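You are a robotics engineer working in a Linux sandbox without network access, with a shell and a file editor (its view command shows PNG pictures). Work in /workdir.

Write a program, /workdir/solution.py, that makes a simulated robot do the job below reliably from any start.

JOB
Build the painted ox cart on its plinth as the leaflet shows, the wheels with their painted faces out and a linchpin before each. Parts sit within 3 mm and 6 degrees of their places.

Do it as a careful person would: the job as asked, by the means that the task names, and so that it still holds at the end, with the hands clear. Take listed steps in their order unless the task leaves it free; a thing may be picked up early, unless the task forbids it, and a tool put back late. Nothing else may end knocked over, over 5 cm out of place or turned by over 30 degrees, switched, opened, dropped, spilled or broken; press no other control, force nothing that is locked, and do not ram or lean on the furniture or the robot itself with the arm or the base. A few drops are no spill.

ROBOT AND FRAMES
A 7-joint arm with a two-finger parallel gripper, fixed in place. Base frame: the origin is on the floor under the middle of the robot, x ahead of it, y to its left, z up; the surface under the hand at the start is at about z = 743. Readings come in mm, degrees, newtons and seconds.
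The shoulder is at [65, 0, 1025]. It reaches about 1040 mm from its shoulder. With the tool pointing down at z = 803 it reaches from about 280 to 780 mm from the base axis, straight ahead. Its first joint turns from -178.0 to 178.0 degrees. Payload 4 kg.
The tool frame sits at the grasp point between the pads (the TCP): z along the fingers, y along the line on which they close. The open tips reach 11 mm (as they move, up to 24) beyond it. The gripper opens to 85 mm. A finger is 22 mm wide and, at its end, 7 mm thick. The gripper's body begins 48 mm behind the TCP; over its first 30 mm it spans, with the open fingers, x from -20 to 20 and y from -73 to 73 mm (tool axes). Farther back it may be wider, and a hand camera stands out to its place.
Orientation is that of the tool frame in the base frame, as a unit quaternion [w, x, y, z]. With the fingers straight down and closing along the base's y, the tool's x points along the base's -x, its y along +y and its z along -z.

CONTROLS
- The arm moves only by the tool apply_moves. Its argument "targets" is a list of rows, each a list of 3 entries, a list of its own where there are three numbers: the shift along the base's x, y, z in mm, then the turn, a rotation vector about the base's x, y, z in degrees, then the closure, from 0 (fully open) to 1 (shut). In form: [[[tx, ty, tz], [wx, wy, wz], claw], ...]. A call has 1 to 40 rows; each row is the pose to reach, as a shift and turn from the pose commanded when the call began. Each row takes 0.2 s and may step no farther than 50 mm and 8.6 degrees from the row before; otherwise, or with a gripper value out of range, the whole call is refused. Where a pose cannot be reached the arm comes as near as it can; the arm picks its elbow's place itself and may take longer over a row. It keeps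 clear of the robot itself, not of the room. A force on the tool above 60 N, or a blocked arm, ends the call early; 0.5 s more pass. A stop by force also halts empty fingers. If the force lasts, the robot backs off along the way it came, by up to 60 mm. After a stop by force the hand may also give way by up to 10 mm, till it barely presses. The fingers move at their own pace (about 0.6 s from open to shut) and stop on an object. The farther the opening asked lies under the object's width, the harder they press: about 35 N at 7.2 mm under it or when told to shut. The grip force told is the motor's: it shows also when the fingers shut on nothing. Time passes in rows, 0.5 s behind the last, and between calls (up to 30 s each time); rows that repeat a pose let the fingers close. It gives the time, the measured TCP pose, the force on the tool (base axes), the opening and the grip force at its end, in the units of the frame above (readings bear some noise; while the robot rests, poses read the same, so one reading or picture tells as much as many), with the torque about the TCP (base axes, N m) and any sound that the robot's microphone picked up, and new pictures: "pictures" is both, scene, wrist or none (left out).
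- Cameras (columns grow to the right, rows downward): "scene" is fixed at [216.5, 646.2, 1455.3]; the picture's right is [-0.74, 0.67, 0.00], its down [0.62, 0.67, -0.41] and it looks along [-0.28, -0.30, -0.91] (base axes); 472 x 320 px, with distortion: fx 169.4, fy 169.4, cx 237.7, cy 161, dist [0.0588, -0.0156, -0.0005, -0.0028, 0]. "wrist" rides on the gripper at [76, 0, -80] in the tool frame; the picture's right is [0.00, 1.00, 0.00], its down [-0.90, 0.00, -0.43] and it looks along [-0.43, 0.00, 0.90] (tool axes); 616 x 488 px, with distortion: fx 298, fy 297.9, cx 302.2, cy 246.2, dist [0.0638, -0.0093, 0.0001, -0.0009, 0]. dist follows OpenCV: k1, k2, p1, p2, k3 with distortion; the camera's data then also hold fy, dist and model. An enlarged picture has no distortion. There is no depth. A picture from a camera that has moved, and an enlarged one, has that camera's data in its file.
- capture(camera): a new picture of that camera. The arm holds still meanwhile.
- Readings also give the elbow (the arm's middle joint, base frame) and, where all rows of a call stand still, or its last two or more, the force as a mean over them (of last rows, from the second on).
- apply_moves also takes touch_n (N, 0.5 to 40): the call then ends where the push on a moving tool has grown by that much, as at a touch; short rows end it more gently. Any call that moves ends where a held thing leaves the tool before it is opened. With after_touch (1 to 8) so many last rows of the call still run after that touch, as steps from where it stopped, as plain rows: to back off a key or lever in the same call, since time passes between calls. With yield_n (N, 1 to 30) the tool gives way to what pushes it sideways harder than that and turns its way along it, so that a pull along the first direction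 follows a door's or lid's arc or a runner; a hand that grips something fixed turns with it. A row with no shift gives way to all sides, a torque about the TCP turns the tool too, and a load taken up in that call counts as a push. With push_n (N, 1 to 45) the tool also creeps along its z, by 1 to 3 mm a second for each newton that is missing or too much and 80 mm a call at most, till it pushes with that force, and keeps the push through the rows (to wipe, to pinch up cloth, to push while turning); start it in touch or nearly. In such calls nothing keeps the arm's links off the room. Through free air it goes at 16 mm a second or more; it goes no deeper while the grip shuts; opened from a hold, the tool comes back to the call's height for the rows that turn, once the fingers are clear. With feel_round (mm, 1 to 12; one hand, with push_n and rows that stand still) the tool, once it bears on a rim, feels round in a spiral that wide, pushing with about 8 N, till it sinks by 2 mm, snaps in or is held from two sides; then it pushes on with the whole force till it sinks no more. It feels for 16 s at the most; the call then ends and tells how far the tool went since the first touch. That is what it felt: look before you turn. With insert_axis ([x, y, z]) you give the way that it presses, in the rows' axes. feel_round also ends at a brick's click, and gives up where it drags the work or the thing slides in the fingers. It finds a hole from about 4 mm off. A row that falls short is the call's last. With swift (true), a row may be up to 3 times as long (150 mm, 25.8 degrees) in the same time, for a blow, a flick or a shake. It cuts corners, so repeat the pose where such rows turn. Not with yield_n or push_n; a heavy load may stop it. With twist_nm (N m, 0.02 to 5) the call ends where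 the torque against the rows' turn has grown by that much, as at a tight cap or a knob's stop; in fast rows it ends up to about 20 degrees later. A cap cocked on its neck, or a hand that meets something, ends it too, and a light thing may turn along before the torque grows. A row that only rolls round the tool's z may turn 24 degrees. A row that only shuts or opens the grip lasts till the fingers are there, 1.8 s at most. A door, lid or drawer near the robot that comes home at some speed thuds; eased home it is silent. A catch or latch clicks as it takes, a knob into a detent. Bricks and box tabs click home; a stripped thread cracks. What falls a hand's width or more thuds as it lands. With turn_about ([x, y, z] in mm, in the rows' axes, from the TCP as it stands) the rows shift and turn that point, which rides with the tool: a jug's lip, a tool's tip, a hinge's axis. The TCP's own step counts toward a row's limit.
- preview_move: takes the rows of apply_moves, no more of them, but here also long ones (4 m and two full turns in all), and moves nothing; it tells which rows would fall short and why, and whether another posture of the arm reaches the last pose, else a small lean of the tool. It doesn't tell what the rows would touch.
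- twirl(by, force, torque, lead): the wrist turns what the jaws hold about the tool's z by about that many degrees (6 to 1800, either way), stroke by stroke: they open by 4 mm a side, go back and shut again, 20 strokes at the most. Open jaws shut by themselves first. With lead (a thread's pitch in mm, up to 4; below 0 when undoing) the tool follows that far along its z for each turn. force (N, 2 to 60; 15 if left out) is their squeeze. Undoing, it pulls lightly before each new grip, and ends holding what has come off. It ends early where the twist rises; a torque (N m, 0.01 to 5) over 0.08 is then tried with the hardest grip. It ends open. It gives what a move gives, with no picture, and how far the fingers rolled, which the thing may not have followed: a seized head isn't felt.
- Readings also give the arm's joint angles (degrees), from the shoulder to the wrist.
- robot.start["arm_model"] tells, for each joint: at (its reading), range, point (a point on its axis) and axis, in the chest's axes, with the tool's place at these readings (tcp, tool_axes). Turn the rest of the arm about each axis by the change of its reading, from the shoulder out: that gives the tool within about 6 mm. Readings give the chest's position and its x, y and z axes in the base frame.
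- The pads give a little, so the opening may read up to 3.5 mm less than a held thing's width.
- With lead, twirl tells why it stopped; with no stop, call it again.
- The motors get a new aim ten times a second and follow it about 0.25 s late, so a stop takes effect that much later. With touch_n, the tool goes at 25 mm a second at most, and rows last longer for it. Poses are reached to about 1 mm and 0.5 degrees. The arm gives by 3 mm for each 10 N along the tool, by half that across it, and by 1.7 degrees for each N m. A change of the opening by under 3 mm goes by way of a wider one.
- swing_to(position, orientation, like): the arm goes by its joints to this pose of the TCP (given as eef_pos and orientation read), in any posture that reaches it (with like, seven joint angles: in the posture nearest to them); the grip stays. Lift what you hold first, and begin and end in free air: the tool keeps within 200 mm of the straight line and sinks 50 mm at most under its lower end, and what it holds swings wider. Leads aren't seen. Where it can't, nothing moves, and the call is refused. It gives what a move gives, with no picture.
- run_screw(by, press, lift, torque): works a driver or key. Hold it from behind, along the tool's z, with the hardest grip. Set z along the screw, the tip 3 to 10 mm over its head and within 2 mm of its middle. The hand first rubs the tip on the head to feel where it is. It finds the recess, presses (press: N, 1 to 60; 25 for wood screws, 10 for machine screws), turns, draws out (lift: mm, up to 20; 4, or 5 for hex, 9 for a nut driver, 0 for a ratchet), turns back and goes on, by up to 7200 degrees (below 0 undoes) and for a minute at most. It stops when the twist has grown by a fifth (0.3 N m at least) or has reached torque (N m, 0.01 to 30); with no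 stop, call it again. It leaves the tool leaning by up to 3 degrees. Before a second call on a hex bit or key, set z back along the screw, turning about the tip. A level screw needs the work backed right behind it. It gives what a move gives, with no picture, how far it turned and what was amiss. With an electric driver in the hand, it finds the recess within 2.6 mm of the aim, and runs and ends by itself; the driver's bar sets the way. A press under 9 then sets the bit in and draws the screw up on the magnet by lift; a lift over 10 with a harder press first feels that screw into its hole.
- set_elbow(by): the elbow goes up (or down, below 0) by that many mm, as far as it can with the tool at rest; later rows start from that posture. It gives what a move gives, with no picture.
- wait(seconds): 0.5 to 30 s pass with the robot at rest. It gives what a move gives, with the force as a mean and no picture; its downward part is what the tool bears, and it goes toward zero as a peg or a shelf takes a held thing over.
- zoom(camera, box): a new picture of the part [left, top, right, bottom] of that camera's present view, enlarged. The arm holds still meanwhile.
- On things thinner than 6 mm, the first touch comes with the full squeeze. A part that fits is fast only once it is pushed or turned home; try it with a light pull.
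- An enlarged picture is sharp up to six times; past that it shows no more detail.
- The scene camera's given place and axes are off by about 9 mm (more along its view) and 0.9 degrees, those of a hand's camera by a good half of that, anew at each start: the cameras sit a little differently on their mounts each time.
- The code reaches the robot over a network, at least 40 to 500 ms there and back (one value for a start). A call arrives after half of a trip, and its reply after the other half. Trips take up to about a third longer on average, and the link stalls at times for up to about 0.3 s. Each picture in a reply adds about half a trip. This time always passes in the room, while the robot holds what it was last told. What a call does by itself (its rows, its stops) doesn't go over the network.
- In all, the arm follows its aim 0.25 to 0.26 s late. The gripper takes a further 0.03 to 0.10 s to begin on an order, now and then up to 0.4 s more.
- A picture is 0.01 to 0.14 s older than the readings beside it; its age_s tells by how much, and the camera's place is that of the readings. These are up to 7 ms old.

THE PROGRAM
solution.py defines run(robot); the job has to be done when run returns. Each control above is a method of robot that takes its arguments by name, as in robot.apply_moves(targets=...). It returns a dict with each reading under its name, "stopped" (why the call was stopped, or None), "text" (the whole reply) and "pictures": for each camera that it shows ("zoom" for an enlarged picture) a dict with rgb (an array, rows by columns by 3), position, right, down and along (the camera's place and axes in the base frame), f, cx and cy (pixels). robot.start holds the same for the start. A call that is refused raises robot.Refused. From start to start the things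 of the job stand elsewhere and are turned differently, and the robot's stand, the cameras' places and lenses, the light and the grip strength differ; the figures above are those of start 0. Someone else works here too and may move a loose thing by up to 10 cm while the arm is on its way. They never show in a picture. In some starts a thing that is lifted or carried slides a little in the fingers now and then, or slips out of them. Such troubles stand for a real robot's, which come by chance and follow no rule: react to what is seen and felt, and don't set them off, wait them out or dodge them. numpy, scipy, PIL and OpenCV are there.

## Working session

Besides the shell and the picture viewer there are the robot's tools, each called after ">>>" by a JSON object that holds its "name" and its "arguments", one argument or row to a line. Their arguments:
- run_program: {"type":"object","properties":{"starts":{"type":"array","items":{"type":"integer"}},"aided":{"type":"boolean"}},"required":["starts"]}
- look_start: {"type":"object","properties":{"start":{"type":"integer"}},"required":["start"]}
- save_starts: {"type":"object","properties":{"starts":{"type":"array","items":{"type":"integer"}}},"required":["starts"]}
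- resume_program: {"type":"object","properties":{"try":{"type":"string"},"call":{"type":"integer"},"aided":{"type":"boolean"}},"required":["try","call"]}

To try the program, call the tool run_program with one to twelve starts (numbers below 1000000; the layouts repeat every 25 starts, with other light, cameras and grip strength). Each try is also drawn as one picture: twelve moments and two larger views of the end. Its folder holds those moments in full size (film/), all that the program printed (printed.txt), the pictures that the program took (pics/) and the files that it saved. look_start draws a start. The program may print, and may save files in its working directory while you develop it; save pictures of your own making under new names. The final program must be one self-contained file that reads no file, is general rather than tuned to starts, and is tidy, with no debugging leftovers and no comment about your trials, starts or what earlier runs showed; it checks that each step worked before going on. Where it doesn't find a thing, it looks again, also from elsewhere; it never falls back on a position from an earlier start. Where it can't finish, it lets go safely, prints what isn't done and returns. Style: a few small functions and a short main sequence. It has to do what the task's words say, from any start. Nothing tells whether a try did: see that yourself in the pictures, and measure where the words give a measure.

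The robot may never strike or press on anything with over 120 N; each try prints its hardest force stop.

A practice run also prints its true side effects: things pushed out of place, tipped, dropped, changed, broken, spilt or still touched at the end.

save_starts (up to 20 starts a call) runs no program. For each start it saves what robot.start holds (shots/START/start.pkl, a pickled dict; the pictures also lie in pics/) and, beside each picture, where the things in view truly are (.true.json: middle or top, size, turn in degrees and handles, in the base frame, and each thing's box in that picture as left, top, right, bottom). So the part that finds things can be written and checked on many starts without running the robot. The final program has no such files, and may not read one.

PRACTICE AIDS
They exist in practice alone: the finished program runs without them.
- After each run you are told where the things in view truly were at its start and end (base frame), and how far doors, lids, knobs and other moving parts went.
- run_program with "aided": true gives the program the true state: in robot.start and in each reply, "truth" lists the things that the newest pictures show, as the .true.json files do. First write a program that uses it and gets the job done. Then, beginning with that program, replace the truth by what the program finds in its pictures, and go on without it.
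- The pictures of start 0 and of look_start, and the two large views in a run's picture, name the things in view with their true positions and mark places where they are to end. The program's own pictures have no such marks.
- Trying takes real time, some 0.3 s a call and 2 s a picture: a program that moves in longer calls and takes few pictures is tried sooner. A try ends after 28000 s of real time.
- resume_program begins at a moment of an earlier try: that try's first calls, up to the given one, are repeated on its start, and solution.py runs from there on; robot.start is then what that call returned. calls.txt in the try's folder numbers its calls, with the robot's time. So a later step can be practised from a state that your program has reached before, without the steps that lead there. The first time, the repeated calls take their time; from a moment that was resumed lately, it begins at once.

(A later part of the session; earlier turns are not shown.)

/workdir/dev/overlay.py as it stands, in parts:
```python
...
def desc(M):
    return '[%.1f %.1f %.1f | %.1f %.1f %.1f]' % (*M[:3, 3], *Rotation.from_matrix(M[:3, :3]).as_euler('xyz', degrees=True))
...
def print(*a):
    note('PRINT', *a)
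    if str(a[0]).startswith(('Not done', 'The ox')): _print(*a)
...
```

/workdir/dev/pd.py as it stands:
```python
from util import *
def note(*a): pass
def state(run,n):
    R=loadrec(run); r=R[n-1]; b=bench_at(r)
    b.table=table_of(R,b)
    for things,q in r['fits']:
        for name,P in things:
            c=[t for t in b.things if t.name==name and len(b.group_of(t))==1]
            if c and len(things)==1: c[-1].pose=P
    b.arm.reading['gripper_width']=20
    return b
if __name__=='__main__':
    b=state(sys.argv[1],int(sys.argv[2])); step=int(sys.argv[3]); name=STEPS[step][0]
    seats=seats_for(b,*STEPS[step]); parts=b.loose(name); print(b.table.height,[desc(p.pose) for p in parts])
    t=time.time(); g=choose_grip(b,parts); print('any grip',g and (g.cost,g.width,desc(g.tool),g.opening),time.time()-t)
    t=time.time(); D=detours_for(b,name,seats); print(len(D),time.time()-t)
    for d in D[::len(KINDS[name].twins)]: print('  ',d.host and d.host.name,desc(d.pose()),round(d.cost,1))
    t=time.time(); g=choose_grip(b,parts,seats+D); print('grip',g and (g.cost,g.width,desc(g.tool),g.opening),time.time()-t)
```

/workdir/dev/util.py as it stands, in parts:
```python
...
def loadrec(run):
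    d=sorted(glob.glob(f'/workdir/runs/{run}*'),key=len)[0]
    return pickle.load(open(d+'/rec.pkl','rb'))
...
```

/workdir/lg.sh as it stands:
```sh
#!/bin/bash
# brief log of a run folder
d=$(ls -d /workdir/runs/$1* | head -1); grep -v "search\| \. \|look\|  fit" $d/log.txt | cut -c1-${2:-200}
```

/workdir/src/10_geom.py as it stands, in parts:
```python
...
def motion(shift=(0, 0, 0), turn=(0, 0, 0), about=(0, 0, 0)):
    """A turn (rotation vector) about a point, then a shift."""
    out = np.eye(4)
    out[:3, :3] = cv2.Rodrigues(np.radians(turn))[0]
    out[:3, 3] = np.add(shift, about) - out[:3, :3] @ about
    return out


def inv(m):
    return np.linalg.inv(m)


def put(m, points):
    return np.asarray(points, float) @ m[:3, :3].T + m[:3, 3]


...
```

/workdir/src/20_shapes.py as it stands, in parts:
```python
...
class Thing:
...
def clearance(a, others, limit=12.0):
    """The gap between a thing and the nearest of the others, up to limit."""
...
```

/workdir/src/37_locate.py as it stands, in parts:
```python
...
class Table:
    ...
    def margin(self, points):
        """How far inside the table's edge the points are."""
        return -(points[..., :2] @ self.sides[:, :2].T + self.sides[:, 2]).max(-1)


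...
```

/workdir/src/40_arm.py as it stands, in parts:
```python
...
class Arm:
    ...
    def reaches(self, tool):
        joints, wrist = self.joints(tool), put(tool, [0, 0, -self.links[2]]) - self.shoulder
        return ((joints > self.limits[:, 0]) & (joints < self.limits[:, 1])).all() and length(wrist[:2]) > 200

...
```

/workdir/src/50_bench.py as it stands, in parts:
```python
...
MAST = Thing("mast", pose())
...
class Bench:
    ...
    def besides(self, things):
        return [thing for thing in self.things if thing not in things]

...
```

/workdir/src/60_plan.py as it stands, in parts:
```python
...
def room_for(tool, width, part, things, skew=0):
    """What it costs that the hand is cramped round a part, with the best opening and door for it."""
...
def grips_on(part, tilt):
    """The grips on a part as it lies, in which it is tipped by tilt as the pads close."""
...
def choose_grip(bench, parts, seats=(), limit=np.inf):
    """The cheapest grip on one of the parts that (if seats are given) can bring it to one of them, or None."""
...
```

```bash
cd /workdir && cat runs/027_start203/printed.txt; ./lg.sh 027_start203 220 | grep -v "held\|gap\|plan\|confirm" | head -40; tail -30 runs/027_start203/log.txt | cut -c1-220
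```

```text
The ox cart is built.
  59.3 c19  mount [-3.6 3.9 0.9 | -0.3 0.4 -0.2] [1.26 1.18 1.07] plinth 0.86 z0.2; axle 0.92 z0.3; pole 0.95 z0.5; bed 0.90 z0.6; yoke 0.97 z0.1; board rack 0.84 z-0.1; stake rack 0.86 z0.2; wheel rest 0.87 z0.1; wheel 
  59.3 c19  mount [-3.6 3.9 0.9 | -0.3 0.4 -0.2] [1.26 1.18 1.07] plinth 0.86 z0.1; axle 0.92 z0.3; pole 0.95 z0.5; bed 0.90 z0.6; yoke 0.98 z0.2; board rack 0.84 z-0.1; stake rack 0.86 z0.2; wheel rest 0.87 z0.0; wheel 
 440.3 c190    REFUSED swing_to it found no way there; nothing moved [19.9 538.7 939.7 | -180.0 -40.0 81.4] [102.  21.   0. 120.  83.  13. -99.]
 956.7 c439      TEXT time: 956.7 / eef_pos: [535.5, 379.9, 918.3] / orientation: [-0.002, 0.938, -0.347, -0.002] / ft_force: [-1.7, 2.4, 4.2] / mean force: [-0.11, -0.08, 1.8] / ft_torque: [0.1, 0.05, -0.01] / gripper_w
1189.5 c545 slide pole [457.9 363.2 858.7 | 180.0 30.0 -131.9] [-57.49 -55.63   0.  ] [0. 0. 0.]
1404.7 c641    REFUSED swing_to it found no way there; nothing moved [312.0 464.9 1068.6 | -180.0 -0.9 32.8] [ 62.  30.  -1.  62.   1.  87. -29.]
1513.3 c681 PRINT The ox cart is built.
1513.3 c681 cpu 274.45
1481.3 c675 confirm 0.79 [0.1 -0.2 0.9 | -0.3 0.1 -0.4] stake
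1481.3 c675      fit [165, 166, 167, 168] long board 1 q 0.61 n 475 [-0.05 -0.51  0.48 -0.13 -0.15  0.11]
1481.3 c675      fit [165, 166, 167, 168] long board 1 q 0.60 n 480 [-0.89 -0.31  0.47 -0.24 -0.15 -0.22]
1481.3 c675 confirm 0.61 [-0.4 -0.4 0.5 | -0.2 -0.0 0.1] long board
1481.3 c675      fit [165, 166, 167, 168] long board 1 q 0.72 n 457 [ 0.32 -0.21  0.22 -0.23  0.31 -0.59]
1481.3 c675      fit [165, 166, 167, 168] long board 1 q 0.72 n 455 [-0.06 -0.48  0.22 -0.23  0.32 -0.87]
1481.3 c675 confirm 0.72 [0.1 0.3 0.2 | -0.1 -0.4 -0.6] long board
1481.3 c675      fit [165, 166, 167, 168] short board 1 q 0.58 n 216 [ 0.62 -0.1  -0.06  0.12 -0.07  0.12]
1481.3 c675      fit [165, 166, 167, 168] short board 1 q 0.56 n 203 [-0.16  0.15 -0.22  0.27 -0.05  0.24]
1481.3 c675 confirm 0.58 [0.5 0.4 -0.1 | 0.1 0.0 0.1] short board
1481.3 c675      fit [165, 166, 167, 168] short board 1 q 0.44 n 268 [-0.16 -0.06 -0.41  0.4  -0.27 -0.21]
1481.3 c675      fit [165, 166, 167, 168] short board 1 q 0.44 n 268 [-0.16 -0.06 -0.41  0.4  -0.27 -0.21]
1481.3 c675 confirm 0.44 [0.1 -0.1 -0.4 | -0.5 -0.1 -0.2] short board
1481.3 c676   look 169 
1496.4 c677    . swing   [446.2 380.9 1016.8 | 179.8 0.0 93.0] e [-0.1 -0.4  0. ] w84.9 F [0.0, -1.2, 0.2] 
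1496.4 c678   look 170 
1502.2 c679    . swing   [469.1 356.7 1016.8 | -179.8 0.0 -7.0] e [-0.3  0.3  0. ] w85.1 F [0.2, 0.2, 0.4] 
1502.2 c680   look 171 
1502.2 c680      fit [171] plinth 16 q 0.72 n 1314 [-0.05 -0.08  0.    0.    0.    0.01]
1502.2 c680      fit [171] plinth 16 q 0.71 n 1311 [-0.06 -0.09  0.    0.    0.    0.01]
1502.2 c680      fit [169, 170, 171] plinth 16 q 0.73 n 3594 [0.15 0.04 0.   0.   0.   0.01]
1502.2 c680      fit [169, 170, 171] short board 1 q 0.84 n 153 [ 0.54  0.11 -1.3   1.18 -1.09 -0.05]
1502.2 c680      fit [169, 170, 171] short board 1 q 0.84 n 156 [ 0.57  0.12 -1.27  1.18 -1.07 -0.08]
1502.2 c680 confirm 0.84 [-0.3 -1.3 -1.3 | -1.6 0.0 -0.1] short board
1502.2 c680      fit [165, 166, 167, 168] yoke 1 q 0.96 n 307 [ 0.16  0.15 -0.33 -0.1   0.18  0.03]
1502.2 c680      fit [165, 166, 167, 168] yoke 1 q 0.96 n 307 [ 0.16  0.15 -0.33 -0.1   0.18  0.03]
1502.2 c680 confirm 0.96 [0.0 0.2 -0.3 | -0.2 0.1 0.0] yoke
1513.3 c681    . apply (2, [0.0, 0.0, 24.5], 0.0)  [468.7 356.2 1041.9 | -179.8 0.0 -7.0] e [-0.7 -0.2  0.6] w85.1 F [0.6, -0.5, -0.6] 
1513.3 c681 PRINT The ox cart is built.
1513.3 c681 cpu 274.45
```

View /workdir/runs/027_start203/film.png

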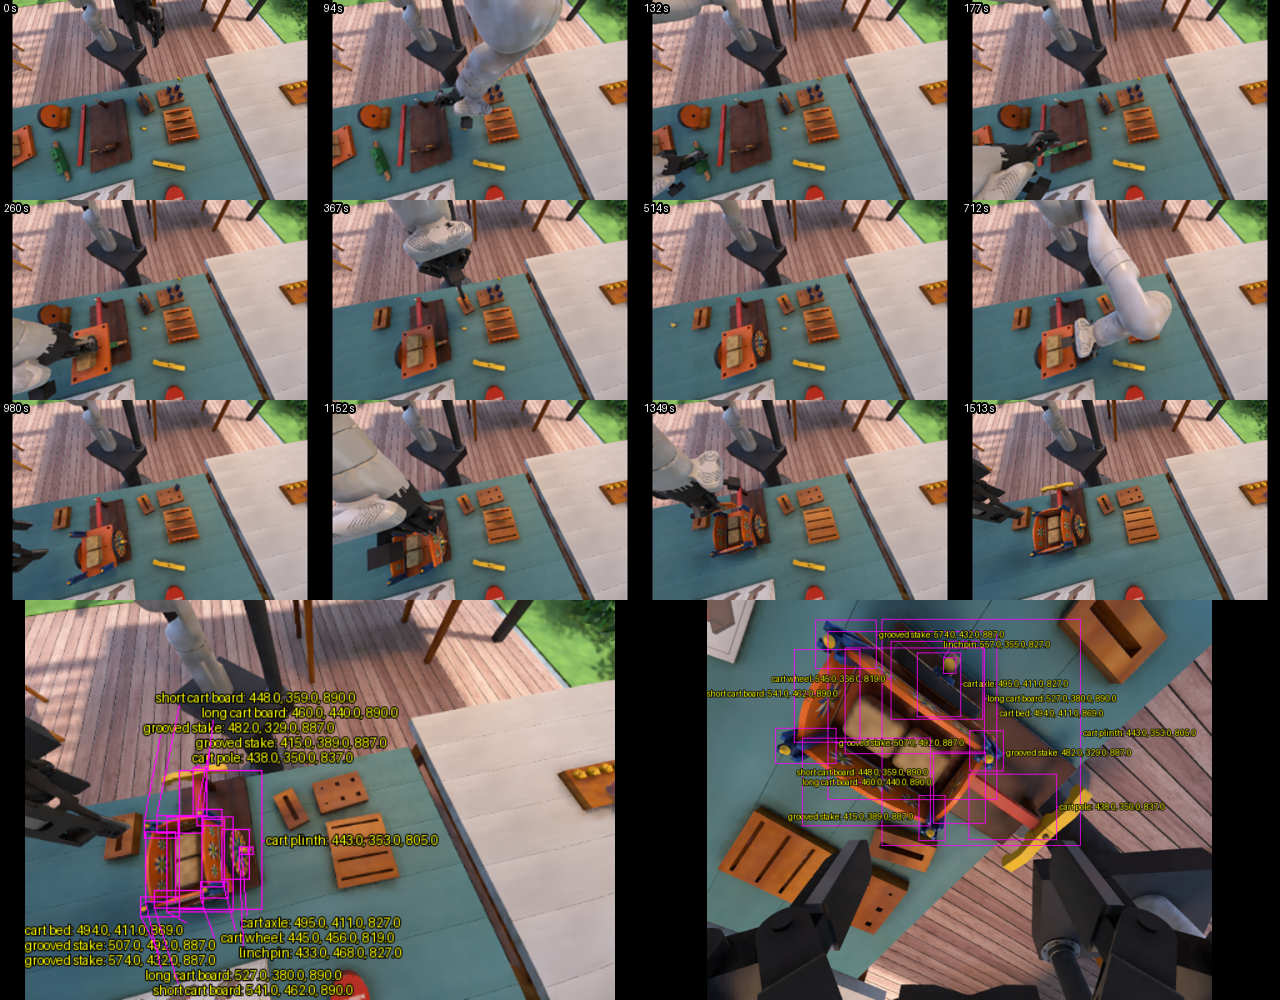

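```bash
cd /workdir/dev && export OMP_NUM_THREADS=1 && cat > pb.py <<'E'
from pd import *
run=sys.argv[1]; R=loadrec(run); b=state(run,len(R)); b.arm.reading['gripper_width']=85
cart=b.cart; print(desc(cart[0].pose), [t.name for t in cart])
g=choose_grip(b,cart[:3]); print(g and (g.part.name,g.cost,desc(g.tool),g.opening,g.door))
print('margin',b.table.margin(put(cart[0].pose,cart[0].shape.corners)).min())
drawn=np.array([-57.5,-55.6,0])
others=[MAST,*b.besides(cart)]
for sh in np.arange(1,0,-.1):
    shift=-drawn*sh
    print(round(sh,1), g and b.arm.reaches(motion(shift+g.door)@g.tool), min(clearance(Thing(t.name,motion(shift)@t.pose),others) for t in cart))
for part in cart[:3]:
    for tilt in (0,):
        for grip in sorted(grips_on(part,tilt),key=lambda g:g.cost)[:40]:
            oth=b.besides([part]); print(part.name,round(grip.cost,1),desc(inv(cart[0].pose)@grip.tool),b.arm.reaches(grip.tool),room_for(grip.tool,grip.width,part,oth,grip.skew)[:2])
E
python pb.py 027_start203 | head -90
```

```text
  493.3   411.0  743.7 |    0.0    0.0  -42.3 ['plinth', 'axle', 'pole', 'bed', 'wheel', 'wheel', 'linchpin', 'linchpin', 'stake', 'stake', 'stake', 'stake', 'long board', 'long board', 'short board', 'yoke']
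('pole', np.float64(5.302500000000002), '  397.2   305.1  858.7 |  180.0   20.0 -132.6', 32, array([ 0., -0., 25.]))
margin 4.072055692808192
1.0 False 12.0
0.9 False 12.0
0.8 False 12.0
0.7 False 12.0
0.6 False 12.0
0.5 False 12.0
0.4 False 12.0
0.3 False 9.049887956937425
0.2 False 1.0732751042500155
0.1 False -2.6217657688423444
plinth 0.0    -0.0  -210.0   96.2 |  180.0    0.0   90.0 True (inf, 0)
plinth 0.0    -0.0  -210.0   96.2 |  180.0    0.0  -90.0 False (inf, 0)
plinth 0.0    -0.0     0.0   76.1 |  180.0    0.0    0.0 True (inf, 0)
plinth 0.0    -0.0     0.0   76.1 |  180.0    0.0  180.0 True (inf, 0)
plinth 0.2    -0.0  -207.2   96.0 |  180.0   10.0   90.0 True (inf, 0)
plinth 0.2    -0.0  -212.8   96.0 |  180.0  -10.0   90.0 True (inf, 0)
plinth 0.2    -0.0  -212.8   96.0 |  180.0   10.0  -90.0 False (inf, 0)
plinth 0.2    -0.0  -207.2   96.0 |  180.0  -10.0  -90.0 False (inf, 0)
plinth 0.2     2.8     0.0   75.9 |  180.0   10.0    0.0 True (inf, 0)
plinth 0.2    -2.8     0.0   75.9 |  180.0  -10.0    0.0 True (inf, 0)
plinth 0.2    -2.8     0.0   75.9 |  180.0   10.0  180.0 True (inf, 0)
plinth 0.2     2.8     0.0   75.9 |  180.0  -10.0  180.0 True (inf, 0)
plinth 0.6     0.0  -204.4   95.3 |  180.0   20.0   90.0 True (inf, 0)
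plinth 0.6    -0.0  -215.6   95.3 |  180.0  -20.0   90.0 True (inf, 0)
plinth 0.6    -0.0  -215.6   95.3 | -180.0   20.0  -90.0 True (inf, 0)
plinth 0.6     0.0  -204.4   95.3 |  180.0  -20.0  -90.0 False (inf, 0)
plinth 0.6     5.5     0.0   75.1 |  180.0   20.0    0.0 True (inf, 0)
plinth 0.6    -5.5     0.0   75.1 |  180.0  -20.0    0.0 True (inf, 0)
plinth 0.6    -5.5     0.0   75.1 |  180.0   20.0  180.0 True (inf, 0)
plinth 0.6     5.5     0.0   75.1 |  180.0  -20.0  180.0 True (inf, 0)
plinth 1.4     0.0  -201.9   94.1 |  180.0   30.0   90.0 True (inf, 0)
plinth 1.4    -0.0  -218.1   94.1 |  180.0  -30.0   90.0 False (inf, 0)
plinth 1.4    -0.0  -218.1   94.1 |  180.0   30.0  -90.0 False (inf, 0)
plinth 1.4     0.0  -201.9   94.1 | -180.0  -30.0  -90.0 False (inf, 0)
plinth 1.4     8.1     0.0   74.0 |  180.0   30.0    0.0 True (inf, 0)
plinth 1.4    -8.1     0.0   74.0 |  180.0  -30.0    0.0 True (inf, 0)
plinth 1.4    -8.1     0.0   74.0 |  180.0   30.0  180.0 True (inf, 0)
plinth 1.4     8.1     0.0   74.0 |  180.0  -30.0  180.0 True (inf, 0)
plinth 2.6     0.0  -199.6   92.4 |  180.0   40.0   90.0 True (inf, 0)
plinth 2.6    -0.0  -220.4   92.4 |  180.0  -40.0   90.0 False (inf, 0)
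plinth 2.6    -0.0  -220.4   92.4 |  180.0   40.0  -90.0 False (inf, 0)
plinth 2.6     0.0  -199.6   92.4 | -180.0  -40.0  -90.0 False (inf, 0)
plinth 2.6    10.4     0.0   72.4 |  180.0   40.0    0.0 True (inf, 0)
plinth 2.6   -10.4     0.0   72.4 |  180.0  -40.0    0.0 True (inf, 0)
plinth 2.6   -10.4     0.0   72.4 |  180.0   40.0  180.0 True (inf, 0)
plinth 2.6    10.4     0.0   72.4 |  180.0  -40.0  180.0 True (inf, 0)
plinth 4.0     0.0  -197.6   90.4 |  180.0   50.0   90.0 True (inf, 0)
plinth 4.0    -0.0  -222.4   90.4 |  180.0  -50.0   90.0 False (inf, 0)
plinth 4.0    -0.0  -222.4   90.4 |  180.0   50.0  -90.0 False (inf, 0)
plinth 4.0     0.0  -197.6   90.4 |  180.0  -50.0  -90.0 False (inf, 0)
axle 0.0     0.3     0.2   96.9 |  180.0    0.0    0.4 True (inf, 0)
axle 0.0     0.3     0.2   96.9 |  180.0    0.0 -179.6 True (inf, 0)
axle 0.2     3.1     0.2   96.7 |  180.0   10.0    0.4 True (inf, 0)
axle 0.2    -2.5     0.2   96.7 |  180.0  -10.0    0.4 True (inf, 0)
axle 0.2    -2.5     0.2   96.7 |  180.0   10.0 -179.6 True (inf, 0)
axle 0.2     3.1     0.2   96.7 |  180.0  -10.0 -179.6 True (inf, 0)
axle 0.4    25.3     0.4   96.9 |  180.0    0.0    0.4 True (inf, 0)
axle 0.4    25.3     0.4   96.9 |  180.0    0.0 -179.6 True (inf, 0)
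axle 0.6    28.1     0.4   96.7 |  180.0   10.0    0.4 True (inf, 0)
axle 0.6    22.5     0.3   96.7 |  180.0  -10.0    0.4 True (inf, 0)
axle 0.6    22.5     0.3   96.7 |  180.0   10.0 -179.6 True (inf, 0)
axle 0.6    28.1     0.4   96.7 |  180.0  -10.0 -179.6 True (inf, 0)
axle 0.6     5.8     0.2   95.9 |  180.0   20.0    0.4 True (inf, 0)
axle 0.6    -5.2     0.1   95.9 |  180.0  -20.0    0.4 True (inf, 0)
axle 0.6    -5.2     0.1   95.9 |  180.0   20.0 -179.6 True (inf, 0)
axle 0.6     5.8     0.2   95.9 |  180.0  -20.0 -179.6 True (inf, 0)
axle 0.8   -24.7     0.0   96.9 |  180.0    0.0    0.4 True (inf, 0)
axle 0.8   -24.7     0.0   96.9 |  180.0    0.0 -179.6 True (inf, 0)
axle 1.0   -21.9     0.0   96.7 |  180.0   10.0    0.4 True (inf, 0)
axle 1.0   -27.5    -0.0   96.7 |  180.0  -10.0    0.4 True (inf, 0)
axle 1.0   -27.5    -0.0   96.7 |  180.0   10.0 -179.6 True (inf, 0)
axle 1.0   -21.9     0.0   96.7 |  180.0  -10.0 -179.6 True (inf, 0)
axle 1.0    30.8     0.4   95.9 |  180.0   20.0    0.4 True (inf, 0)
axle 1.0    19.8     0.3   95.9 |  180.0  -20.0    0.4 True (inf, 0)
axle 1.0    19.8     0.3   95.9 |  180.0   20.0 -179.6 True (inf, 0)
axle 1.0    30.8     0.4   95.9 |  180.0  -20.0 -179.6 True (inf, 0)
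axle 1.4     7.5     0.2   95.3 |  180.0   30.0    0.4 True (inf, 0)
axle 1.4    -6.9     0.1   95.3 |  180.0  -30.0    0.4 True (inf, 0)
axle 1.4    -6.9     0.1   95.3 |  180.0   30.0 -179.6 True (inf, 0)
axle 1.4     7.5     0.2   95.3 |  180.0  -30.0 -179.6 True (inf, 0)
axle 1.4   -19.2     0.0   95.9 |  180.0   20.0    0.4 True (inf, 0)
axle 1.4   -30.2    -0.0   95.9 |  180.0  -20.0    0.4 True (inf, 0)
axle 1.4   -30.2    -0.0   95.9 |  180.0   20.0 -179.6 True (inf, 0)
axle 1.4   -19.2     0.0   95.9 |  180.0  -20.0 -179.6 True (inf, 0)
axle 1.8    32.5     0.4   95.3 |  180.0   30.0    0.4 True (inf, 0)
axle 1.8    18.1     0.3   95.3 |  180.0  -30.0    0.4 True (inf, 0)
axle 1.8    18.1     0.3   95.3 |  180.0   30.0 -179.6 True (inf, 0)Exception ignored on flushing sys.stdout:
BrokenPipeError: [Errno 32] Broken pipe
```

```bash
cd /workdir && ls runs/027_start203/film; grep -n -B12 -A30 "slide pole" runs/027_start203/log.txt | cut -c1-200
```

```text
00_0s.png
01_94s.png
02_132s.png
03_177s.png
04_260s.png
05_367s.png
06_514s.png
07_712s.png
08_980s.png
09_1152s.png
10_1349s.png
11_1513s.png
941-1176.2 c539   look 134 
942-1177.6 c540    . apply (3, [0.0, 0.0, 46.2], 0.75)  [496.3 471.1 1026.2 | -179.8 -20.7 49.0] e [ 0.2 -0.5  0.2] w21.1 F [0.3, 0.6, -0.5] 
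943-1179.1 c541    . apply (2, [0.0, 0.0, 0.0], 0.0)  [496.5 471.1 1026.0 | -179.8 -20.7 49.0] e [ 0.4 -0.5  0. ] w84.9 F [0.1, -0.1, -0.1] 
944-1182.7 c542    . swing   [514.1 479.8 1020.0 | -179.9 -14.7 97.3] e [-0.3 -0.   0.5] w84.9 F [-0.1, 0.0, 1.1] 
945-1182.7 c543   look 135 
946-1189.5 c544    . swing   [501.9 491.8 1020.0 | -179.9 -15.1 -2.7] e [0.  0.5 0.5] w84.9 F [0.5, -0.4, -0.5] 
947-1189.5 c545   look 136 
948-1189.5 c545      fit [136] plinth 13 q 0.76 n 811 [-0.01  0.27  0.    0.    0.   -0.16]
949-1189.5 c545      fit [134, 135, 136] plinth 13 q 0.70 n 2469 [-0.11  0.05  0.    0.    0.    0.01]
950-1189.5 c545      fit [134, 135, 136] long board 1 q 0.87 n 230 [ 0.54 -0.12  0.06 -0.26 -0.24 -0.05]
951-1189.5 c545      fit [134, 135, 136] long board 1 q 0.87 n 261 [-0.2   0.2  -0.92 -0.37 -0.47  0.07]
952-1189.5 c545 confirm 0.87 [-0.2 0.7 0.1 | 0.3 -0.0 -0.0] long board
953:1189.5 c545 slide pole [457.9 363.2 858.7 | 180.0 30.0 -131.9] [-57.49 -55.63   0.  ] [0. 0. 0.]
954-1195.8 c546    . apply (2, [0.0, 0.0, 0.0], 0.62)  [502.0 491.8 1020.0 | -179.9 -15.1 -2.7] e [0.1 0.5 0.5] w32.2 F [0.6, 0.2, 0.3] 
955-1199.3 c547    . swing   [489.1 446.3 994.5 | -161.6 5.5 -62.8] e [-0.1 -0.5  0. ] w32.2 F [0.0, 0.0, 0.3] 
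956-1202.8 c548    . swing   [457.9 363.5 975.6 | -180.0 29.8 -131.7] e [0.  0.3 0.4] w32.2 F [-0.5, -0.8, 0.0] 
957-1202.8 c549   look 137 
958-1202.8 c549      fit [137] plinth 14 q 0.84 n 601 [-0.32  0.22  0.    0.    0.   -0.03]
959-1202.8 c549      fit [137] pole 1 q 1.00 n 87 [ 0.1  -0.09  0.    0.    0.   -0.08]
960-1202.8 c549      fit [137] wheel rest 1 q 0.98 n 57 [-0.12  0.28  0.    0.    0.   -0.2 ]
961-1205.5 c550    . apply (5, [-0.3, 0.2, -91.5], 0.62)  [457.3 363.2 883.7 | -179.9 30.0 -132.1] e [-0.3 -0.2 -0. ] w32.2 F [-0.6, -0.1, 0.1] 
962-1205.5 c551   look 138 
963-1205.5 c551      fit [138] plinth 14 q 0.74 n 634 [ 0.48  0.83  0.    0.    0.   -0.2 ]
964-1205.5 c551      fit [138] plinth 14 q 0.75 n 635 [ 0.47  0.83  0.    0.    0.   -0.2 ]
965-1205.5 c551      fit [137, 138] plinth 14 q 0.75 n 1226 [-0.2  -0.43  0.    0.    0.    0.08]
966-1205.5 c551      fit [137, 138] pole 1 q 1.00 n 216 [ 0.08 -0.08  0.    0.    0.   -0.05]
967-1209.2 c552    . apply (1, [0.2, 0.4, 0.0], 0.62)  [458.0 363.7 884.0 | -179.9 30.0 -132.1] e [ 0.2 -0.1  0.3] w32.2 F [-0.3, -0.8, 0.3] 
968-1211.6 c553    . apply (9, [0.0, 0.0, -25.0], 0.62) {'touch_n': 4.0} [457.6 363.6 858.3 | 180.0 29.9 -132.1] e [-0.2 -0.2 -0.4] w32.2 F [0.0, -0.1, 0.7] 
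969-1213.7 c554    . apply (7, [0.0, 0.0, -6.8], 0.62) {'touch_n': 2.5} [457.6 363.7 852.2 | -179.9 30.0 -132.1] e [-0.2 -0.1  0.3] w32.2 F [0.0, 0.7, -0.4] 
970-1214.5 c555    . apply (1, [0.0, 0.0, 5.3], 0.62)  [457.6 363.7 857.8 | 180.0 30.1 -132.2] e [-0.2 -0.1  0.6] w32.5 F [0.0, 0.4, 0.8] 
971-1215.9 c556    . apply (2, [0.0, 0.0, 0.0], 1.0)  [458.0 363.6 858.0 | -179.9 30.0 -132.2] e [ 0.2 -0.2  0.8] w15.9 F [1.2, -0.5, 0.1] 
972-1220.8 c557    . apply (21, [-59.6, -57.7, 0.0], 1.0)  [403.5 311.4 860.7 | -179.7 31.1 -132.1] e [5.3 5.3 3.5] w15.9 F [7.6, 7.3, -0.1] 
973-1221.6 c558    . apply (1, [5.3, 5.3, 3.5], 1.0)  [403.5 311.5 860.4 | -179.8 31.3 -132.0] e [ 0.   0.1 -0.3] w15.9 F [1.3, 0.1, -0.8] 
974-1222.8 c559    . apply (2, [0.0, 0.0, 0.0], 0.62)  [403.5 311.5 860.5 | -179.8 31.3 -132.0] e [ 0.   0.1 -0.2] w32.0 F [0.5, -0.3, 0.3] 
975-1224.9 c560    . apply (7, [0.0, 0.0, 25.0], 0.62) {'touch_n': 8} [403.4 311.4 886.2 | -179.8 31.3 -132.0] e [-0.1  0.   0.5] w32.0 F [0.5, 0.0, 0.2] 
976-1226.5 c561    . apply (5, [0.0, 0.0, 99.5], 0.62)  [402.9 311.5 985.2 | -179.8 31.3 -132.0] e [-0.6  0.1 -0. ] w32.0 F [-0.7, 0.1, 0.7] 
977-1226.5 c562   look 139 
978-1226.5 c562      fit [139] plinth 14 q 0.67 n 619 [ 0.81  1.41  0.    0.    0.   -0.25]
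979-1226.5 c562      fit [139] plinth 14 q 0.67 n 621 [ 0.83  1.42  0.    0.    0.   -0.25]
980-1226.5 c562 plan short board 0.00 [224.1 650.4 809.9 | 180.0 0.0 -47.3] lean 0.00 5 21 [0.0 0.0 0.0 | 0.0 0.0 -0.0] 0
981-1230.2 c563    . apply (2, [0.0, 0.0, 0.0], 0.75)  [403.0 311.5 985.0 | -179.8 31.3 -132.0] e [-0.5  0.1 -0.2] w20.5 F [0.0, 0.4, 0.6] 
982-1233.1 c564    . swing   [358.6 536.5 996.6 | -174.2 15.0 -85.1] e [-0.6  0.1 -0.7] w20.5 F [0.3, -0.8, -0.3] 
983-1236.0 c565    . swing   [224.0 650.4 972.9 | 180.0 0.1 -47.1] e [-0.1 -0.  -0.7] w20.5 F [-0.2, -0.8, -0.1] 
```

```bash
cd /workdir && for s in 200 206 210; do echo == $s; grep -v "  fit\|search" runs/027_start$s/log.txt | grep -B22 -A40 "no place for the linchpin" | cut -c1-190 | grep -v "look" | head -56; done | head -120
```

```text
== 200
 442.3 c180    . swing   [420.5 408.0 975.1 | 179.9 0.1 96.8] e [ 0.2 -0.3  0.1] w84.6 F [-0.6, -0.1, -0.1] 
 443.3 c181    . apply (2, [0.0, 0.0, -29.0], 0.0)  [419.9 409.2 944.8 | 179.9 0.1 96.8] e [-0.4  0.9 -1.2] w84.6 F [-0.1, 0.7, 0.3] 
 444.5 c183    . apply (2, [0.0, 0.0, 29.0], 0.0)  [419.9 408.7 975.6 | 179.9 0.1 96.8] e [-0.4  0.4  0.6] w84.6 F [-0.4, -0.8, -0.3] 
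 450.1 c184    . swing   [444.8 385.4 975.3 | -179.8 0.1 -3.1] e [-0.2  0.3  0.3] w84.6 F [-0.9, 0.1, -0.1] 
 451.1 c185    . apply (2, [0.0, 0.0, -29.0], 0.0)  [444.5 385.9 944.6 | -179.8 0.1 -3.1] e [-0.5  0.8 -1.4] w84.6 F [-0.5, -0.1, -0.1] 
 451.1 c186 confirm 0.83 [-0.5 0.3 -0.2 | 0.0 -0.1 -0.0] wheel
 451.1 c186 plan linchpin 7.38 [167.7 418.4 770.9 | 180.0 40.0 137.4] lean 40.00 12 28 [0.0 0.0 -0.0 | 0.0 0.0 -0.0] 0
 455.0 c187    . apply (2, [0.0, 0.0, 0.0], 0.67)  [444.4 385.8 945.0 | -179.8 0.1 -3.1] e [-0.6  0.7 -1. ] w28.1 F [-0.3, -0.1, -0.2] 
 455.9 c188    . apply (1, [0.0, 0.0, 12.0], 0.67)  [445.6 385.5 957.8 | -179.8 0.0 -3.1] e [ 0.6  0.4 -0.2] w28.4 F [-0.6, -0.2, -0.3] 
 460.9 c189    . swing   [167.4 418.9 960.1 | -179.9 40.2 137.3] e [-0.3  0.5  0.5] w28.4 F [0.8, -0.8, -0.3] 
 462.0 c190    . apply (2, [0.0, 0.0, -20.0], 0.67)  [168.6 418.7 938.8 | -179.8 40.3 137.3] e [ 0.9  0.3 -0.8] w27.9 F [-0.1, -0.3, -0.8] 
 464.9 c192    . apply (8, [0.3, -0.1, -143.7], 0.67)  [167.6 418.2 795.0 | -179.8 40.3 137.3] e [-0.4 -0.1 -0.9] w27.9 F [0.9, 0.5, 0.1] 
 465.9 c194    . apply (1, [1.5, -0.9, 0.0], 0.67)  [169.6 417.6 795.4 | -179.9 40.1 137.2] e [ 0.1  0.2 -0.5] w28.4 F [-0.8, -0.3, -0.4] 
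 468.4 c195    . apply (9, [0.0, 0.0, -25.0], 0.67) {'touch_n': 4.0} [169.2 417.9 770.7 | -179.8 40.3 137.3] e [-0.3  0.5 -0.2] w28.1 F [-0.6, -0.6, 0.3] 
 470.0 c196    . apply (7, [0.0, 0.0, -6.5], 0.67) {'touch_n': 2.5} [170.2 417.4 768.2 | -179.9 40.2 137.3] e [ 0.7 -0.   3.8] w28.1 F [-0.1, -0.6, 1.7] stopped in row 5: the force on the to
 470.8 c197    . apply (1, [0.0, 0.0, 0.5], 0.67)  [170.2 417.4 769.3 | -179.9 40.1 137.2] e [ 0.7 -0.   0.6] w28.2 F [0.4, 0.6, -0.2] 
 472.2 c198    . apply (2, [0.0, 0.0, 0.0], 1.0)  [170.2 417.3 769.3 | -179.9 40.1 137.2] e [ 0.7 -0.1  0.6] w12.0 F [-0.2, -0.2, 0.7] 
 474.5 c199    . apply (8, [0.0, 0.0, 28.0], 1.0)  [169.7 417.7 797.6 | -179.8 40.1 137.4] e [0.2 0.3 0.9] w12.0 F [-0.7, 0.4, -0.4] 
 474.5 c199 PRINT Setback: there is no place for the linchpin as it is held.
 474.5 c199 PRINT Setback: there is no place for the linchpin as it is held.
 490.9 c200    . apply (8, [0.0, 0.0, 143.4], 1.0)  [169.9 417.7 940.5 | -179.9 40.1 137.2] e [0.4 0.3 0.4] w12.0 F [0.8, -0.1, -0.2] 
 494.1 c201    . swing   [570.4 167.5 941.1 | 179.6 39.9 89.8] e [ 0.4 -0.3  1. ] w12.0 F [-0.1, -0.5, 0.9] 
 496.0 c202    . apply (6, [-0.0, 0.0, -115.9], 1.0)  [569.5 169.2 823.9 | 179.7 39.9 89.9] e [-0.5  1.4 -0.3] w12.0 F [0.0, 0.6, 0.3] 
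 496.0 c203   held 58 linchpin [ 0.1  0.2  0.2 -0.1 -0.5  0.1] 
 497.9 c204    . apply (4, [69.8, -0.2, -4.7], 1.0)  [638.7 167.6 818.9 | 179.8 39.7 89.9] e [-1.1  0.  -0.7] w12.0 F [-0.3, 0.5, -1.8] 
 501.2 c205    . apply (13, [-0.1, 0.0, -38.0], 1.0) {'touch_n': 5} [639.8 167.9 780.9 | 179.8 39.5 89.8] e [ 0.1  0.3 -0.7] w12.0 F [1.2, 0.4, 0.7] 
 501.2 c206   held 59 linchpin [-0.1  0.1 -0.2 -0.   0.2  0.1] 
 502.6 c207    . apply (3, [0.1, 0.3, -7.5], 1.0) {'touch_n': 5} [640.3 167.7 774.0 | 180.0 40.4 90.0] e [ 0.4 -0.2 -0.1] w12.0 F [0.8, 0.0, 0.6] 
 502.6 c208   held 60 linchpin [-0.   0.1 -0.  -0.  -0.   0.1] 
 503.8 c209    . apply (1, [0.0, 0.0, -1.9], 1.0) {'touch_n': 5} [640.0 167.8 771.3 | -179.9 40.5 89.9] e [ 0.1 -0.1 -0.9] w12.0 F [0.1, 0.0, 0.5] 
 505.6 c210    . apply (9, [0.0, 0.0, -11.2], 1.0) {'touch_n': 3} [640.4 168.1 769.0 | -179.9 40.5 89.9] e [0.5 0.2 8. ] w12.0 F [0.2, -0.2, 0.5] stopped in row 6: the force on the tool chan
 505.6 c210 gap -0.14 -0.14 [0.1 -0.5 0.1 | 0.2 0.5 0.0] [-0.    0.14 -0.01 -0.04 -0.01  0.07] True
 506.8 c211    . apply (2, [0.0, 0.0, 0.0], 0.67)  [640.3 168.1 769.0 | -179.9 40.5 89.9] e [ 0.4  0.2 -0. ] w27.7 F [0.1, -0.5, -0.7] 
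 508.8 c212    . apply (7, [0.0, 0.0, 25.0], 0.67) {'touch_n': 8} [640.5 167.6 794.2 | 180.0 40.4 90.0] e [ 0.6 -0.3  0.2] w27.7 F [0.5, 0.8, -0.3] 
 509.6 c213    . apply (1, [0.0, 0.0, 16.3], 0.67)  [640.0 167.3 810.2 | -179.9 40.3 90.0] e [ 0.1 -0.6 -0.1] w27.7 F [0.3, -0.1, -0.4] 
 512.0 c215    . apply (8, [0.0, 0.0, 159.3], 0.67)  [640.1 167.9 968.6 | -179.9 40.3 90.0] e [ 0.2 -0.  -1. ] w27.7 F [0.8, 0.4, -0.8] 
 513.0 c216    . apply (2, [-9.6, -2.8, 20.0], 0.67)  [629.5 166.0 990.1 | 180.0 40.4 90.0] e [-0.8  0.9  0.5] w27.7 F [-0.2, -0.7, 0.0] 
 514.4 c217    . apply (2, [0.0, 0.0, 0.0], 0.0)  [629.6 165.8 989.8 | -179.8 40.4 90.0] e [-0.7  0.7  0.2] w85.1 F [-0.9, -0.2, 0.0] 
 515.3 c218    . apply (1, [-9.6, -2.8, 10.1], 0.0)  [620.6 164.8 998.6 | -179.8 40.4 90.0] e [-0.1  2.5 -1. ] w85.1 F [0.3, 0.4, -0.5] 
 517.8 c219    . swing   [649.7 170.0 995.2 | 179.9 0.1 64.6] e [-0.3 -0.1  0.2] w85.1 F [0.0, -0.7, 0.0] 
 519.8 c220    . apply (7, [0.0, 0.0, -120.2], 0.0)  [650.3 170.3 874.1 | 179.9 0.1 64.6] e [ 0.3  0.2 -0.7] w85.1 F [0.1, 0.6, 0.4] 
 521.8 c222    . apply (6, [0.0, 0.0, 100.2], 0.0)  [650.9 170.2 974.9 | 179.9 0.1 64.6] e [ 0.9  0.1 -0.1] w85.1 F [-0.8, 0.1, -0.6] 
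 527.5 c223    . swing   [658.4 137.8 975.4 | -179.8 0.1 -35.6] e [-0.1  0.5  0.4] w85.1 F [0.8, 0.6, 0.3] 
 529.3 c224    . apply (6, [0.0, 0.0, -100.2], 0.0)  [659.2 137.6 875.3 | -179.8 0.1 -35.6] e [0.7 0.3 0.5] w85.1 F [0.7, -0.1, 0.7] 
 529.3 c225 confirm 0.93 [-0.5 -1.7 2.3 | -0.5 0.1 -0.0] linchpin
 529.3 c225 plan linchpin 7.14 [641.5 170.8 771.3 | -180.0 40.1 90.5] lean 40.13 12 28 [0.0 0.0 0.0 | -0.0 0.0 -0.0] 0
 531.6 c226    . apply (2, [0.0, 0.0, 0.0], 0.67)  [659.2 137.6 875.5 | -179.8 0.1 -35.6] e [0.7 0.3 0.7] w28.4 F [0.2, -0.2, -0.2] 
 533.2 c227    . apply (5, [0.0, 0.0, 83.2], 0.67)  [659.2 136.5 959.5 | -179.8 0.1 -35.6] e [ 0.7 -0.8  1.5] w28.4 F [0.7, -0.4, 0.5] 
 539.6 c228    . swing   [642.1 171.0 959.6 | -179.9 40.2 90.4] e [0.6 0.2 0. ] w28.4 F [0.2, 0.6, -0.4] 
 540.6 c229    . apply (2, [0.0, 0.0, -20.0], 0.67)  [641.8 170.9 939.4 | -179.7 40.3 90.5] e [ 0.3  0.1 -0.2] w28.4 F [0.3, -0.6, -0.5] 
 543.0 c231    . apply (8, [0.0, 0.4, -143.3], 0.67)  [643.3 171.2 797.4 | -179.8 40.3 90.4] e [1.8 0.  1.1] w28.4 F [-0.7, 0.2, 1.1] 
 544.0 c233    . apply (1, [0.2, -0.1, 0.0], 0.67)  [643.0 171.0 797.2 | -179.9 40.2 90.4] e [ 1.3 -0.1  0.9] w28.4 F [-0.5, -0.2, 0.0] 
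 546.4 c234    . apply (9, [-0.0, -0.0, -25.0], 0.67) {'touch_n': 4.0} [640.9 171.5 771.5 | -179.9 40.2 90.4] e [-0.8  0.4  0.2] w28.4 F [-0.1, -1.1, -0.3] 
 548.5 c235    . apply (7, [0.0, 0.0, -6.5], 0.67) {'touch_n': 2.5} [641.9 171.3 768.2 | -179.9 40.2 90.4] e [0.2 0.2 3.4] w28.4 F [0.5, -0.4, 0.9] stopped in row 7: the force on the tool ch
 549.3 c236    . apply (1, [0.0, 0.0, 0.5], 0.67)  [641.6 170.7 768.1 | -179.9 40.2 90.4] e [-0.1 -0.4 -0.6] w28.4 F [-1.4, 0.7, -0.5] 
 550.7 c237    . apply (2, [0.0, 0.0, 0.0], 1.0)  [641.7 170.8 768.5 | -179.7 40.2 90.3] e [-0.  -0.3 -0.2] w12.1 F [0.8, 0.0, 0.1] 
== 206
 783.9 c299    . swing   [630.7 -292.1 975.5 | -179.9 -0.0 21.2] e [-0.   0.1  0.3] w84.6 F [0.6, 0.3, 0.1] 
 785.8 c300    . apply (5, [-0.0, 0.0, -99.3], 0.0)  [630.4 -291.6 876.3 | -179.9 -0.0 21.2] e [-0.3  0.6  0.4] w85.0 F [0.5, 0.1, 0.6] 
 788.2 c302    . apply (5, [0.0, 0.0, 99.3], 0.0)  [630.5 -292.5 974.7 | 180.0 0.0 21.2] e [-0.2 -0.3 -0.5] w84.5 F [-0.8, -0.2, -1.0] 
 794.1 c303    . swing   [614.4 -321.7 975.4 | 180.0 -0.2 -78.4] e [-0.1  0.2  0.2] w84.5 F [0.3, 0.5, -0.6] 
 795.9 c304    . apply (5, [0.0, -0.0, -99.3], 0.0)  [613.5 -322.4 875.1 | 179.9 -0.1 -78.4] e [-1.  -0.5 -0.8] w84.5 F [-0.4, 0.3, -0.9] 
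 795.9 c305 confirm 0.96 [0.1 -0.9 -0.8 | 0.3 -0.0 -0.1] linchpin
 795.9 c305 plan linchpin 7.12 [611.0 -282.4 770.9 | 180.0 40.0 89.7] lean 39.98 12 28 [0.0 0.0 0.0 | 0.0 0.0 -0.0] 0
 799.1 c306    . apply (2, [0.0, 0.0, 0.0], 0.67)  [614.0 -321.6 875.6 | 180.0 -0.2 -78.9] e [-0.5  0.3 -0.3] w28.1 F [-0.6, -0.2, -0.9] 
 801.0 c307    . apply (5, [0.0, 0.0, 82.3], 0.67)  [614.9 -321.4 957.9 | 180.0 -0.2 -78.9] e [ 0.4  0.5 -0.3] w28.1 F [0.1, 0.5, -0.1] 
 808.4 c308    . swing   [611.3 -282.5 959.8 | 179.8 39.9 89.7] e [ 0.3 -0.1  0. ] w28.1 F [-0.1, -0.1, -0.6] 
 809.5 c309    . apply (1, [0.0, 0.0, -20.0], 0.67)  [611.3 -282.4 940.4 | 179.8 40.1 89.6] e [0.3 0.  0.6] w28.1 F [-0.3, -0.8, -0.1] 
 812.7 c311    . apply (8, [0.1, -0.3, -143.9], 0.67)  [610.6 -282.1 795.2 | -179.9 40.1 89.6] e [-0.5  0.6 -0.7] w28.1 F [0.6, 0.6, -0.2] 
 814.3 c313    . apply (1, [-0.0, -0.2, 0.0], 0.67)  [610.7 -282.2 795.3 | -180.0 40.0 89.6] e [-0.4  0.7 -0.6] w28.1 F [-0.2, 0.2, 0.8] 
 816.9 c314    . apply (9, [0.0, 0.0, -25.0], 0.67) {'touch_n': 4.0} [611.0 -283.2 770.8 | -180.0 40.0 89.6] e [-0.1 -0.3 -0.1] w28.1 F [-1.2, -0.8, -0.2] 
 819.0 c315    . apply (7, [0.0, 0.0, -6.5], 0.67) {'touch_n': 2.5} [611.4 -283.2 768.2 | -180.0 40.0 89.6] e [ 0.3 -0.3  3.8] w28.5 F [0.0, -0.7, 0.2] stopped in row 6: the force on the too
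 820.0 c316    . apply (1, [0.0, 0.0, 0.5], 0.67)  [611.4 -283.2 768.2 | -180.0 40.0 89.6] e [ 0.3 -0.3 -0.5] w28.4 F [0.2, -0.6, 0.3] 
 821.8 c317    . apply (2, [0.0, 0.0, 0.0], 1.0)  [611.3 -283.2 768.6 | 179.9 40.1 89.5] e [ 0.2 -0.3 -0.1] w12.2 F [-0.7, 0.0, 0.4] 
 824.2 c318    . apply (8, [0.0, 0.0, 28.0], 1.0)  [611.4 -282.6 796.9 | -180.0 40.0 89.6] e [0.3 0.3 0.2] w12.2 F [0.2, 0.7, 0.1] 
 824.2 c318 PRINT Setback: there is no place for the linchpin as it is held.
 824.2 c318 PRINT Setback: there is no place for the linchpin as it is held.
 837.4 c319    . apply (8, [0.0, 0.0, 143.6], 1.0)  [610.4 -283.0 939.7 | -180.0 40.0 89.6] e [-0.7 -0.1 -0.5] w12.2 F [-0.6, 0.9, 0.2] 
 839.3 c320    . swing   [680.3 -281.8 939.7 | -179.8 39.8 90.1] e [ 0.3  0.  -0.5] w12.2 F [-0.3, 0.6, -1.0] 
 841.4 c321    . apply (6, [0.0, -0.0, -116.1], 1.0)  [680.0 -281.7 824.5 | -179.8 39.8 90.1] e [0.  0.1 0.3] w12.2 F [0.1, -0.2, -0.5] 
 841.4 c322   held 85 linchpin [-0.   0.2 -0.8 -0.   0.   0.1] 
 843.8 c323    . apply (4, [-70.2, 0.0, -5.0], 1.0)  [609.5 -281.7 819.4 | -179.9 39.9 90.1] e [-0.3  0.1  0.2] w12.2 F [0.4, 0.1, -0.3] 
 847.5 c324    . apply (14, [0.0, -0.0, -39.2], 1.0) {'touch_n': 5} [609.8 -282.4 780.4 | -179.8 39.8 90.1] e [-0.  -0.5  0.4] w12.2 F [-0.2, -0.5, -1.1] 
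 847.5 c325   held 86 linchpin [-0.1  0.1 -0.3 -0.   0.6  0.1] 
 849.9 c326    . apply (3, [0.0, 0.3, -6.7], 1.0) {'touch_n': 5} [609.6 -281.8 773.2 | 180.0 40.6 90.0] e [-0.2 -0.2 -0.1] w12.2 F [0.3, -0.2, 0.1] 
 849.9 c327   held 87 linchpin [-0.1  0.1 -0.3 -0.   0.6  0.1] 
 851.8 c328    . apply (1, [0.0, -0.0, -2.0], 1.0) {'touch_n': 5} [609.9 -281.8 771.5 | 180.0 40.6 90.0] e [ 0.  -0.2  0.2] w12.2 F [-0.6, -0.2, 0.3] 
 853.6 c329    . apply (10, [0.0, 0.0, -12.2], 1.0) {'touch_n': 3} [609.8 -281.8 768.6 | 180.0 40.6 90.0] e [-0.1 -0.2  9.5] w12.2 F [-1.6, 0.7, 0.8] stopped in row 5: the force on the tool 
 853.6 c329 gap 0.31 0.31 [-0.3 0.1 -0.2 | 0.1 -0.0 -0.0] [-0.11  0.15 -0.34 -0.03  0.58  0.08] True
 855.0 c330    . apply (2, [0.0, 0.0, 0.0], 0.67)  [609.9 -281.8 768.6 | 180.0 40.6 90.0] e [ 0.  -0.2 -0. ] w27.6 F [-0.8, 0.3, 0.2] 
 857.3 c331    . apply (7, [0.0, 0.0, 25.0], 0.67) {'touch_n': 8} [609.4 -281.4 793.8 | 180.0 40.5 89.9] e [-0.5  0.2  0.2] w27.6 F [0.0, 0.0, 1.0] 
 858.4 c332    . apply (1, [0.0, 0.0, 17.3], 0.67)  [609.3 -281.5 810.2 | 180.0 40.5 89.9] e [-0.6  0.1 -0.7] w27.6 F [0.3, 0.3, 1.1] 
 861.7 c334    . apply (9, [0.0, 0.0, 178.8], 0.67)  [610.5 -281.7 989.7 | -179.9 40.5 89.9] e [ 0.6 -0.1  0. ] w27.6 F [-0.3, -0.5, -0.3] 
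 863.4 c335    . apply (2, [0.0, 0.0, 0.0], 0.0)  [610.6 -281.3 989.8 | 180.0 40.6 90.0] e [0.7 0.3 0.1] w85.5 F [-0.2, -0.5, -0.1] 
 864.5 c336    . apply (1, [0.0, 0.0, 9.8], 0.0)  [610.3 -281.1 999.3 | 180.0 40.6 90.0] e [ 0.4  0.5 -0.2] w85.5 F [-0.2, -0.4, -0.1] 
 867.8 c337    . swing   [630.2 -292.2 994.9 | 179.8 0.0 21.4] e [-0.4 -0.1  0.1] w85.5 F [-1.2, 1.0, -0.5] 
 869.8 c338    . apply (6, [0.0, 0.0, -119.4], 0.0)  [631.1 -292.3 875.2 | 179.8 0.0 21.6] e [ 0.5 -0.2 -0.2] w85.5 F [-0.7, -0.8, 0.7] 
 872.3 c340    . apply (5, [0.0, 0.0, 99.4], 0.0)  [631.2 -291.3 974.7 | 179.8 0.0 21.6] e [ 0.6  0.8 -0.1] w85.5 F [0.1, 0.1, 0.4] 
 878.2 c341    . swing   [614.3 -321.2 975.0 | -179.9 0.1 -78.4] e [-0.   0.7  0.2] w85.5 F [0.3, -0.3, 0.2] 
 880.2 c342    . apply (5, [0.0, 0.0, -99.4], 0.0)  [614.4 -321.5 875.6 | -179.9 0.1 -78.4] e [0.1 0.4 0.2] w85.5 F [0.2, -1.0, 1.0] 
 880.2 c343 confirm 0.91 [-0.2 -0.2 0.3 | -0.1 0.1 -0.0] linchpin
 880.2 c343 plan linchpin 7.13 [610.1 -281.2 771.2 | 180.0 40.1 90.1] lean 40.08 12 28 [0.0 0.0 0.0 | 0.0 0.0 -0.0] 0
 883.2 c344    . apply (2, [0.0, 0.0, 0.0], 0.67)  [614.4 -321.3 875.1 | -179.9 0.1 -78.9] e [ 0.1  0.6 -0.3] w28.3 F [0.3, -0.2, 0.0] 
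 885.2 c345    . apply (5, [0.0, 0.0, 82.8], 0.67)  [613.9 -321.6 958.0 | -179.8 -0.0 -78.9] e [-0.4  0.3 -0.2] w28.3 F [0.3, 0.8, -0.3] 
 892.5 c346    . swing   [610.1 -281.8 959.7 | 179.9 39.9 90.1] e [-0.  -0.6 -0. ] w28.3 F [-0.9, -0.3, -0.1] 
 893.7 c347    . apply (1, [-0.0, 0.0, -20.0], 0.67)  [610.3 -280.9 940.0 | 179.9 39.9 90.1] e [0.2 0.3 0.3] w28.3 F [1.1, -0.2, -0.1] 
 897.0 c349    . apply (8, [0.2, 0.2, -143.6], 0.67)  [611.5 -280.7 795.8 | -179.9 40.1 89.9] e [ 1.1  0.3 -0.4] w28.3 F [0.3, -0.2, 0.0] 
 898.6 c351    . apply (1, [-0.1, -0.1, 0.0], 0.67)  [610.9 -281.6 796.4 | 180.0 40.0 89.9] e [ 0.6 -0.5  0.2] w28.3 F [1.0, 0.3, -0.5] 
 901.3 c352    . apply (9, [0.0, 0.0, -25.0], 0.67) {'touch_n': 4.0} [610.5 -280.8 771.3 | 180.0 40.0 89.9] e [0.2 0.3 0.1] w28.3 F [-0.7, 0.2, 1.0] 
== 210
 734.0 c294    . swing   [43.0 624.6 975.4 | -179.8 0.2 139.9] e [0.2 0.1 0.1] w84.9 F [0.4, 0.7, 0.2] 
 735.9 c295    . apply (6, [-0.0, 0.0, -100.0], 0.0)  [42.1 625.4 876.0 | -179.8 0.2 139.9] e [-0.7  0.9  0.7] w84.9 F [0.9, 0.4, 0.3] 
 738.3 c297    . apply (6, [0.0, 0.0, 100.0], 0.0)  [42.0 623.7 974.5 | -180.0 0.0 139.9] e [-0.8 -0.8 -0.8] w84.9 F [0.2, -0.5, -0.1] 
 744.0 c298    . swing   [76.4 624.8 975.5 | -179.7 0.1 39.9] e [-0.4  0.3  0.2] w84.9 F [-0.6, 0.5, -0.5] 
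 746.0 c299    . apply (6, [0.0, 0.0, -100.0], 0.0)  [76.5 624.1 875.3 | -179.9 0.1 40.0] e [-0.3 -0.4 -0. ] w84.9 F [0.5, -0.7, 0.7] 
 746.0 c300 confirm 0.66 [-0.1 -0.8 -0.5 | -0.2 0.2 0.0] linchpin
 746.0 c300 plan linchpin 8.39 [59.3 592.0 771.2 | 180.0 -40.2 90.2] lean 40.17 12 28 [0.0 0.0 -0.0 | 0.0 0.0 0.0] 0
 748.6 c301    . apply (2, [0.0, 0.0, 0.0], 0.67)  [75.7 624.3 875.3 | -180.0 -0.3 40.0] e [-1.1 -0.2 -0. ] w28.0 F [-0.4, 0.3, 0.0] 
 750.4 c302    . apply (5, [0.0, 0.0, 83.0], 0.67)  [76.2 624.9 958.5 | -180.0 -0.3 40.0] e [-0.6  0.4  0.2] w28.3 F [0.0, 0.0, 0.0] 
```

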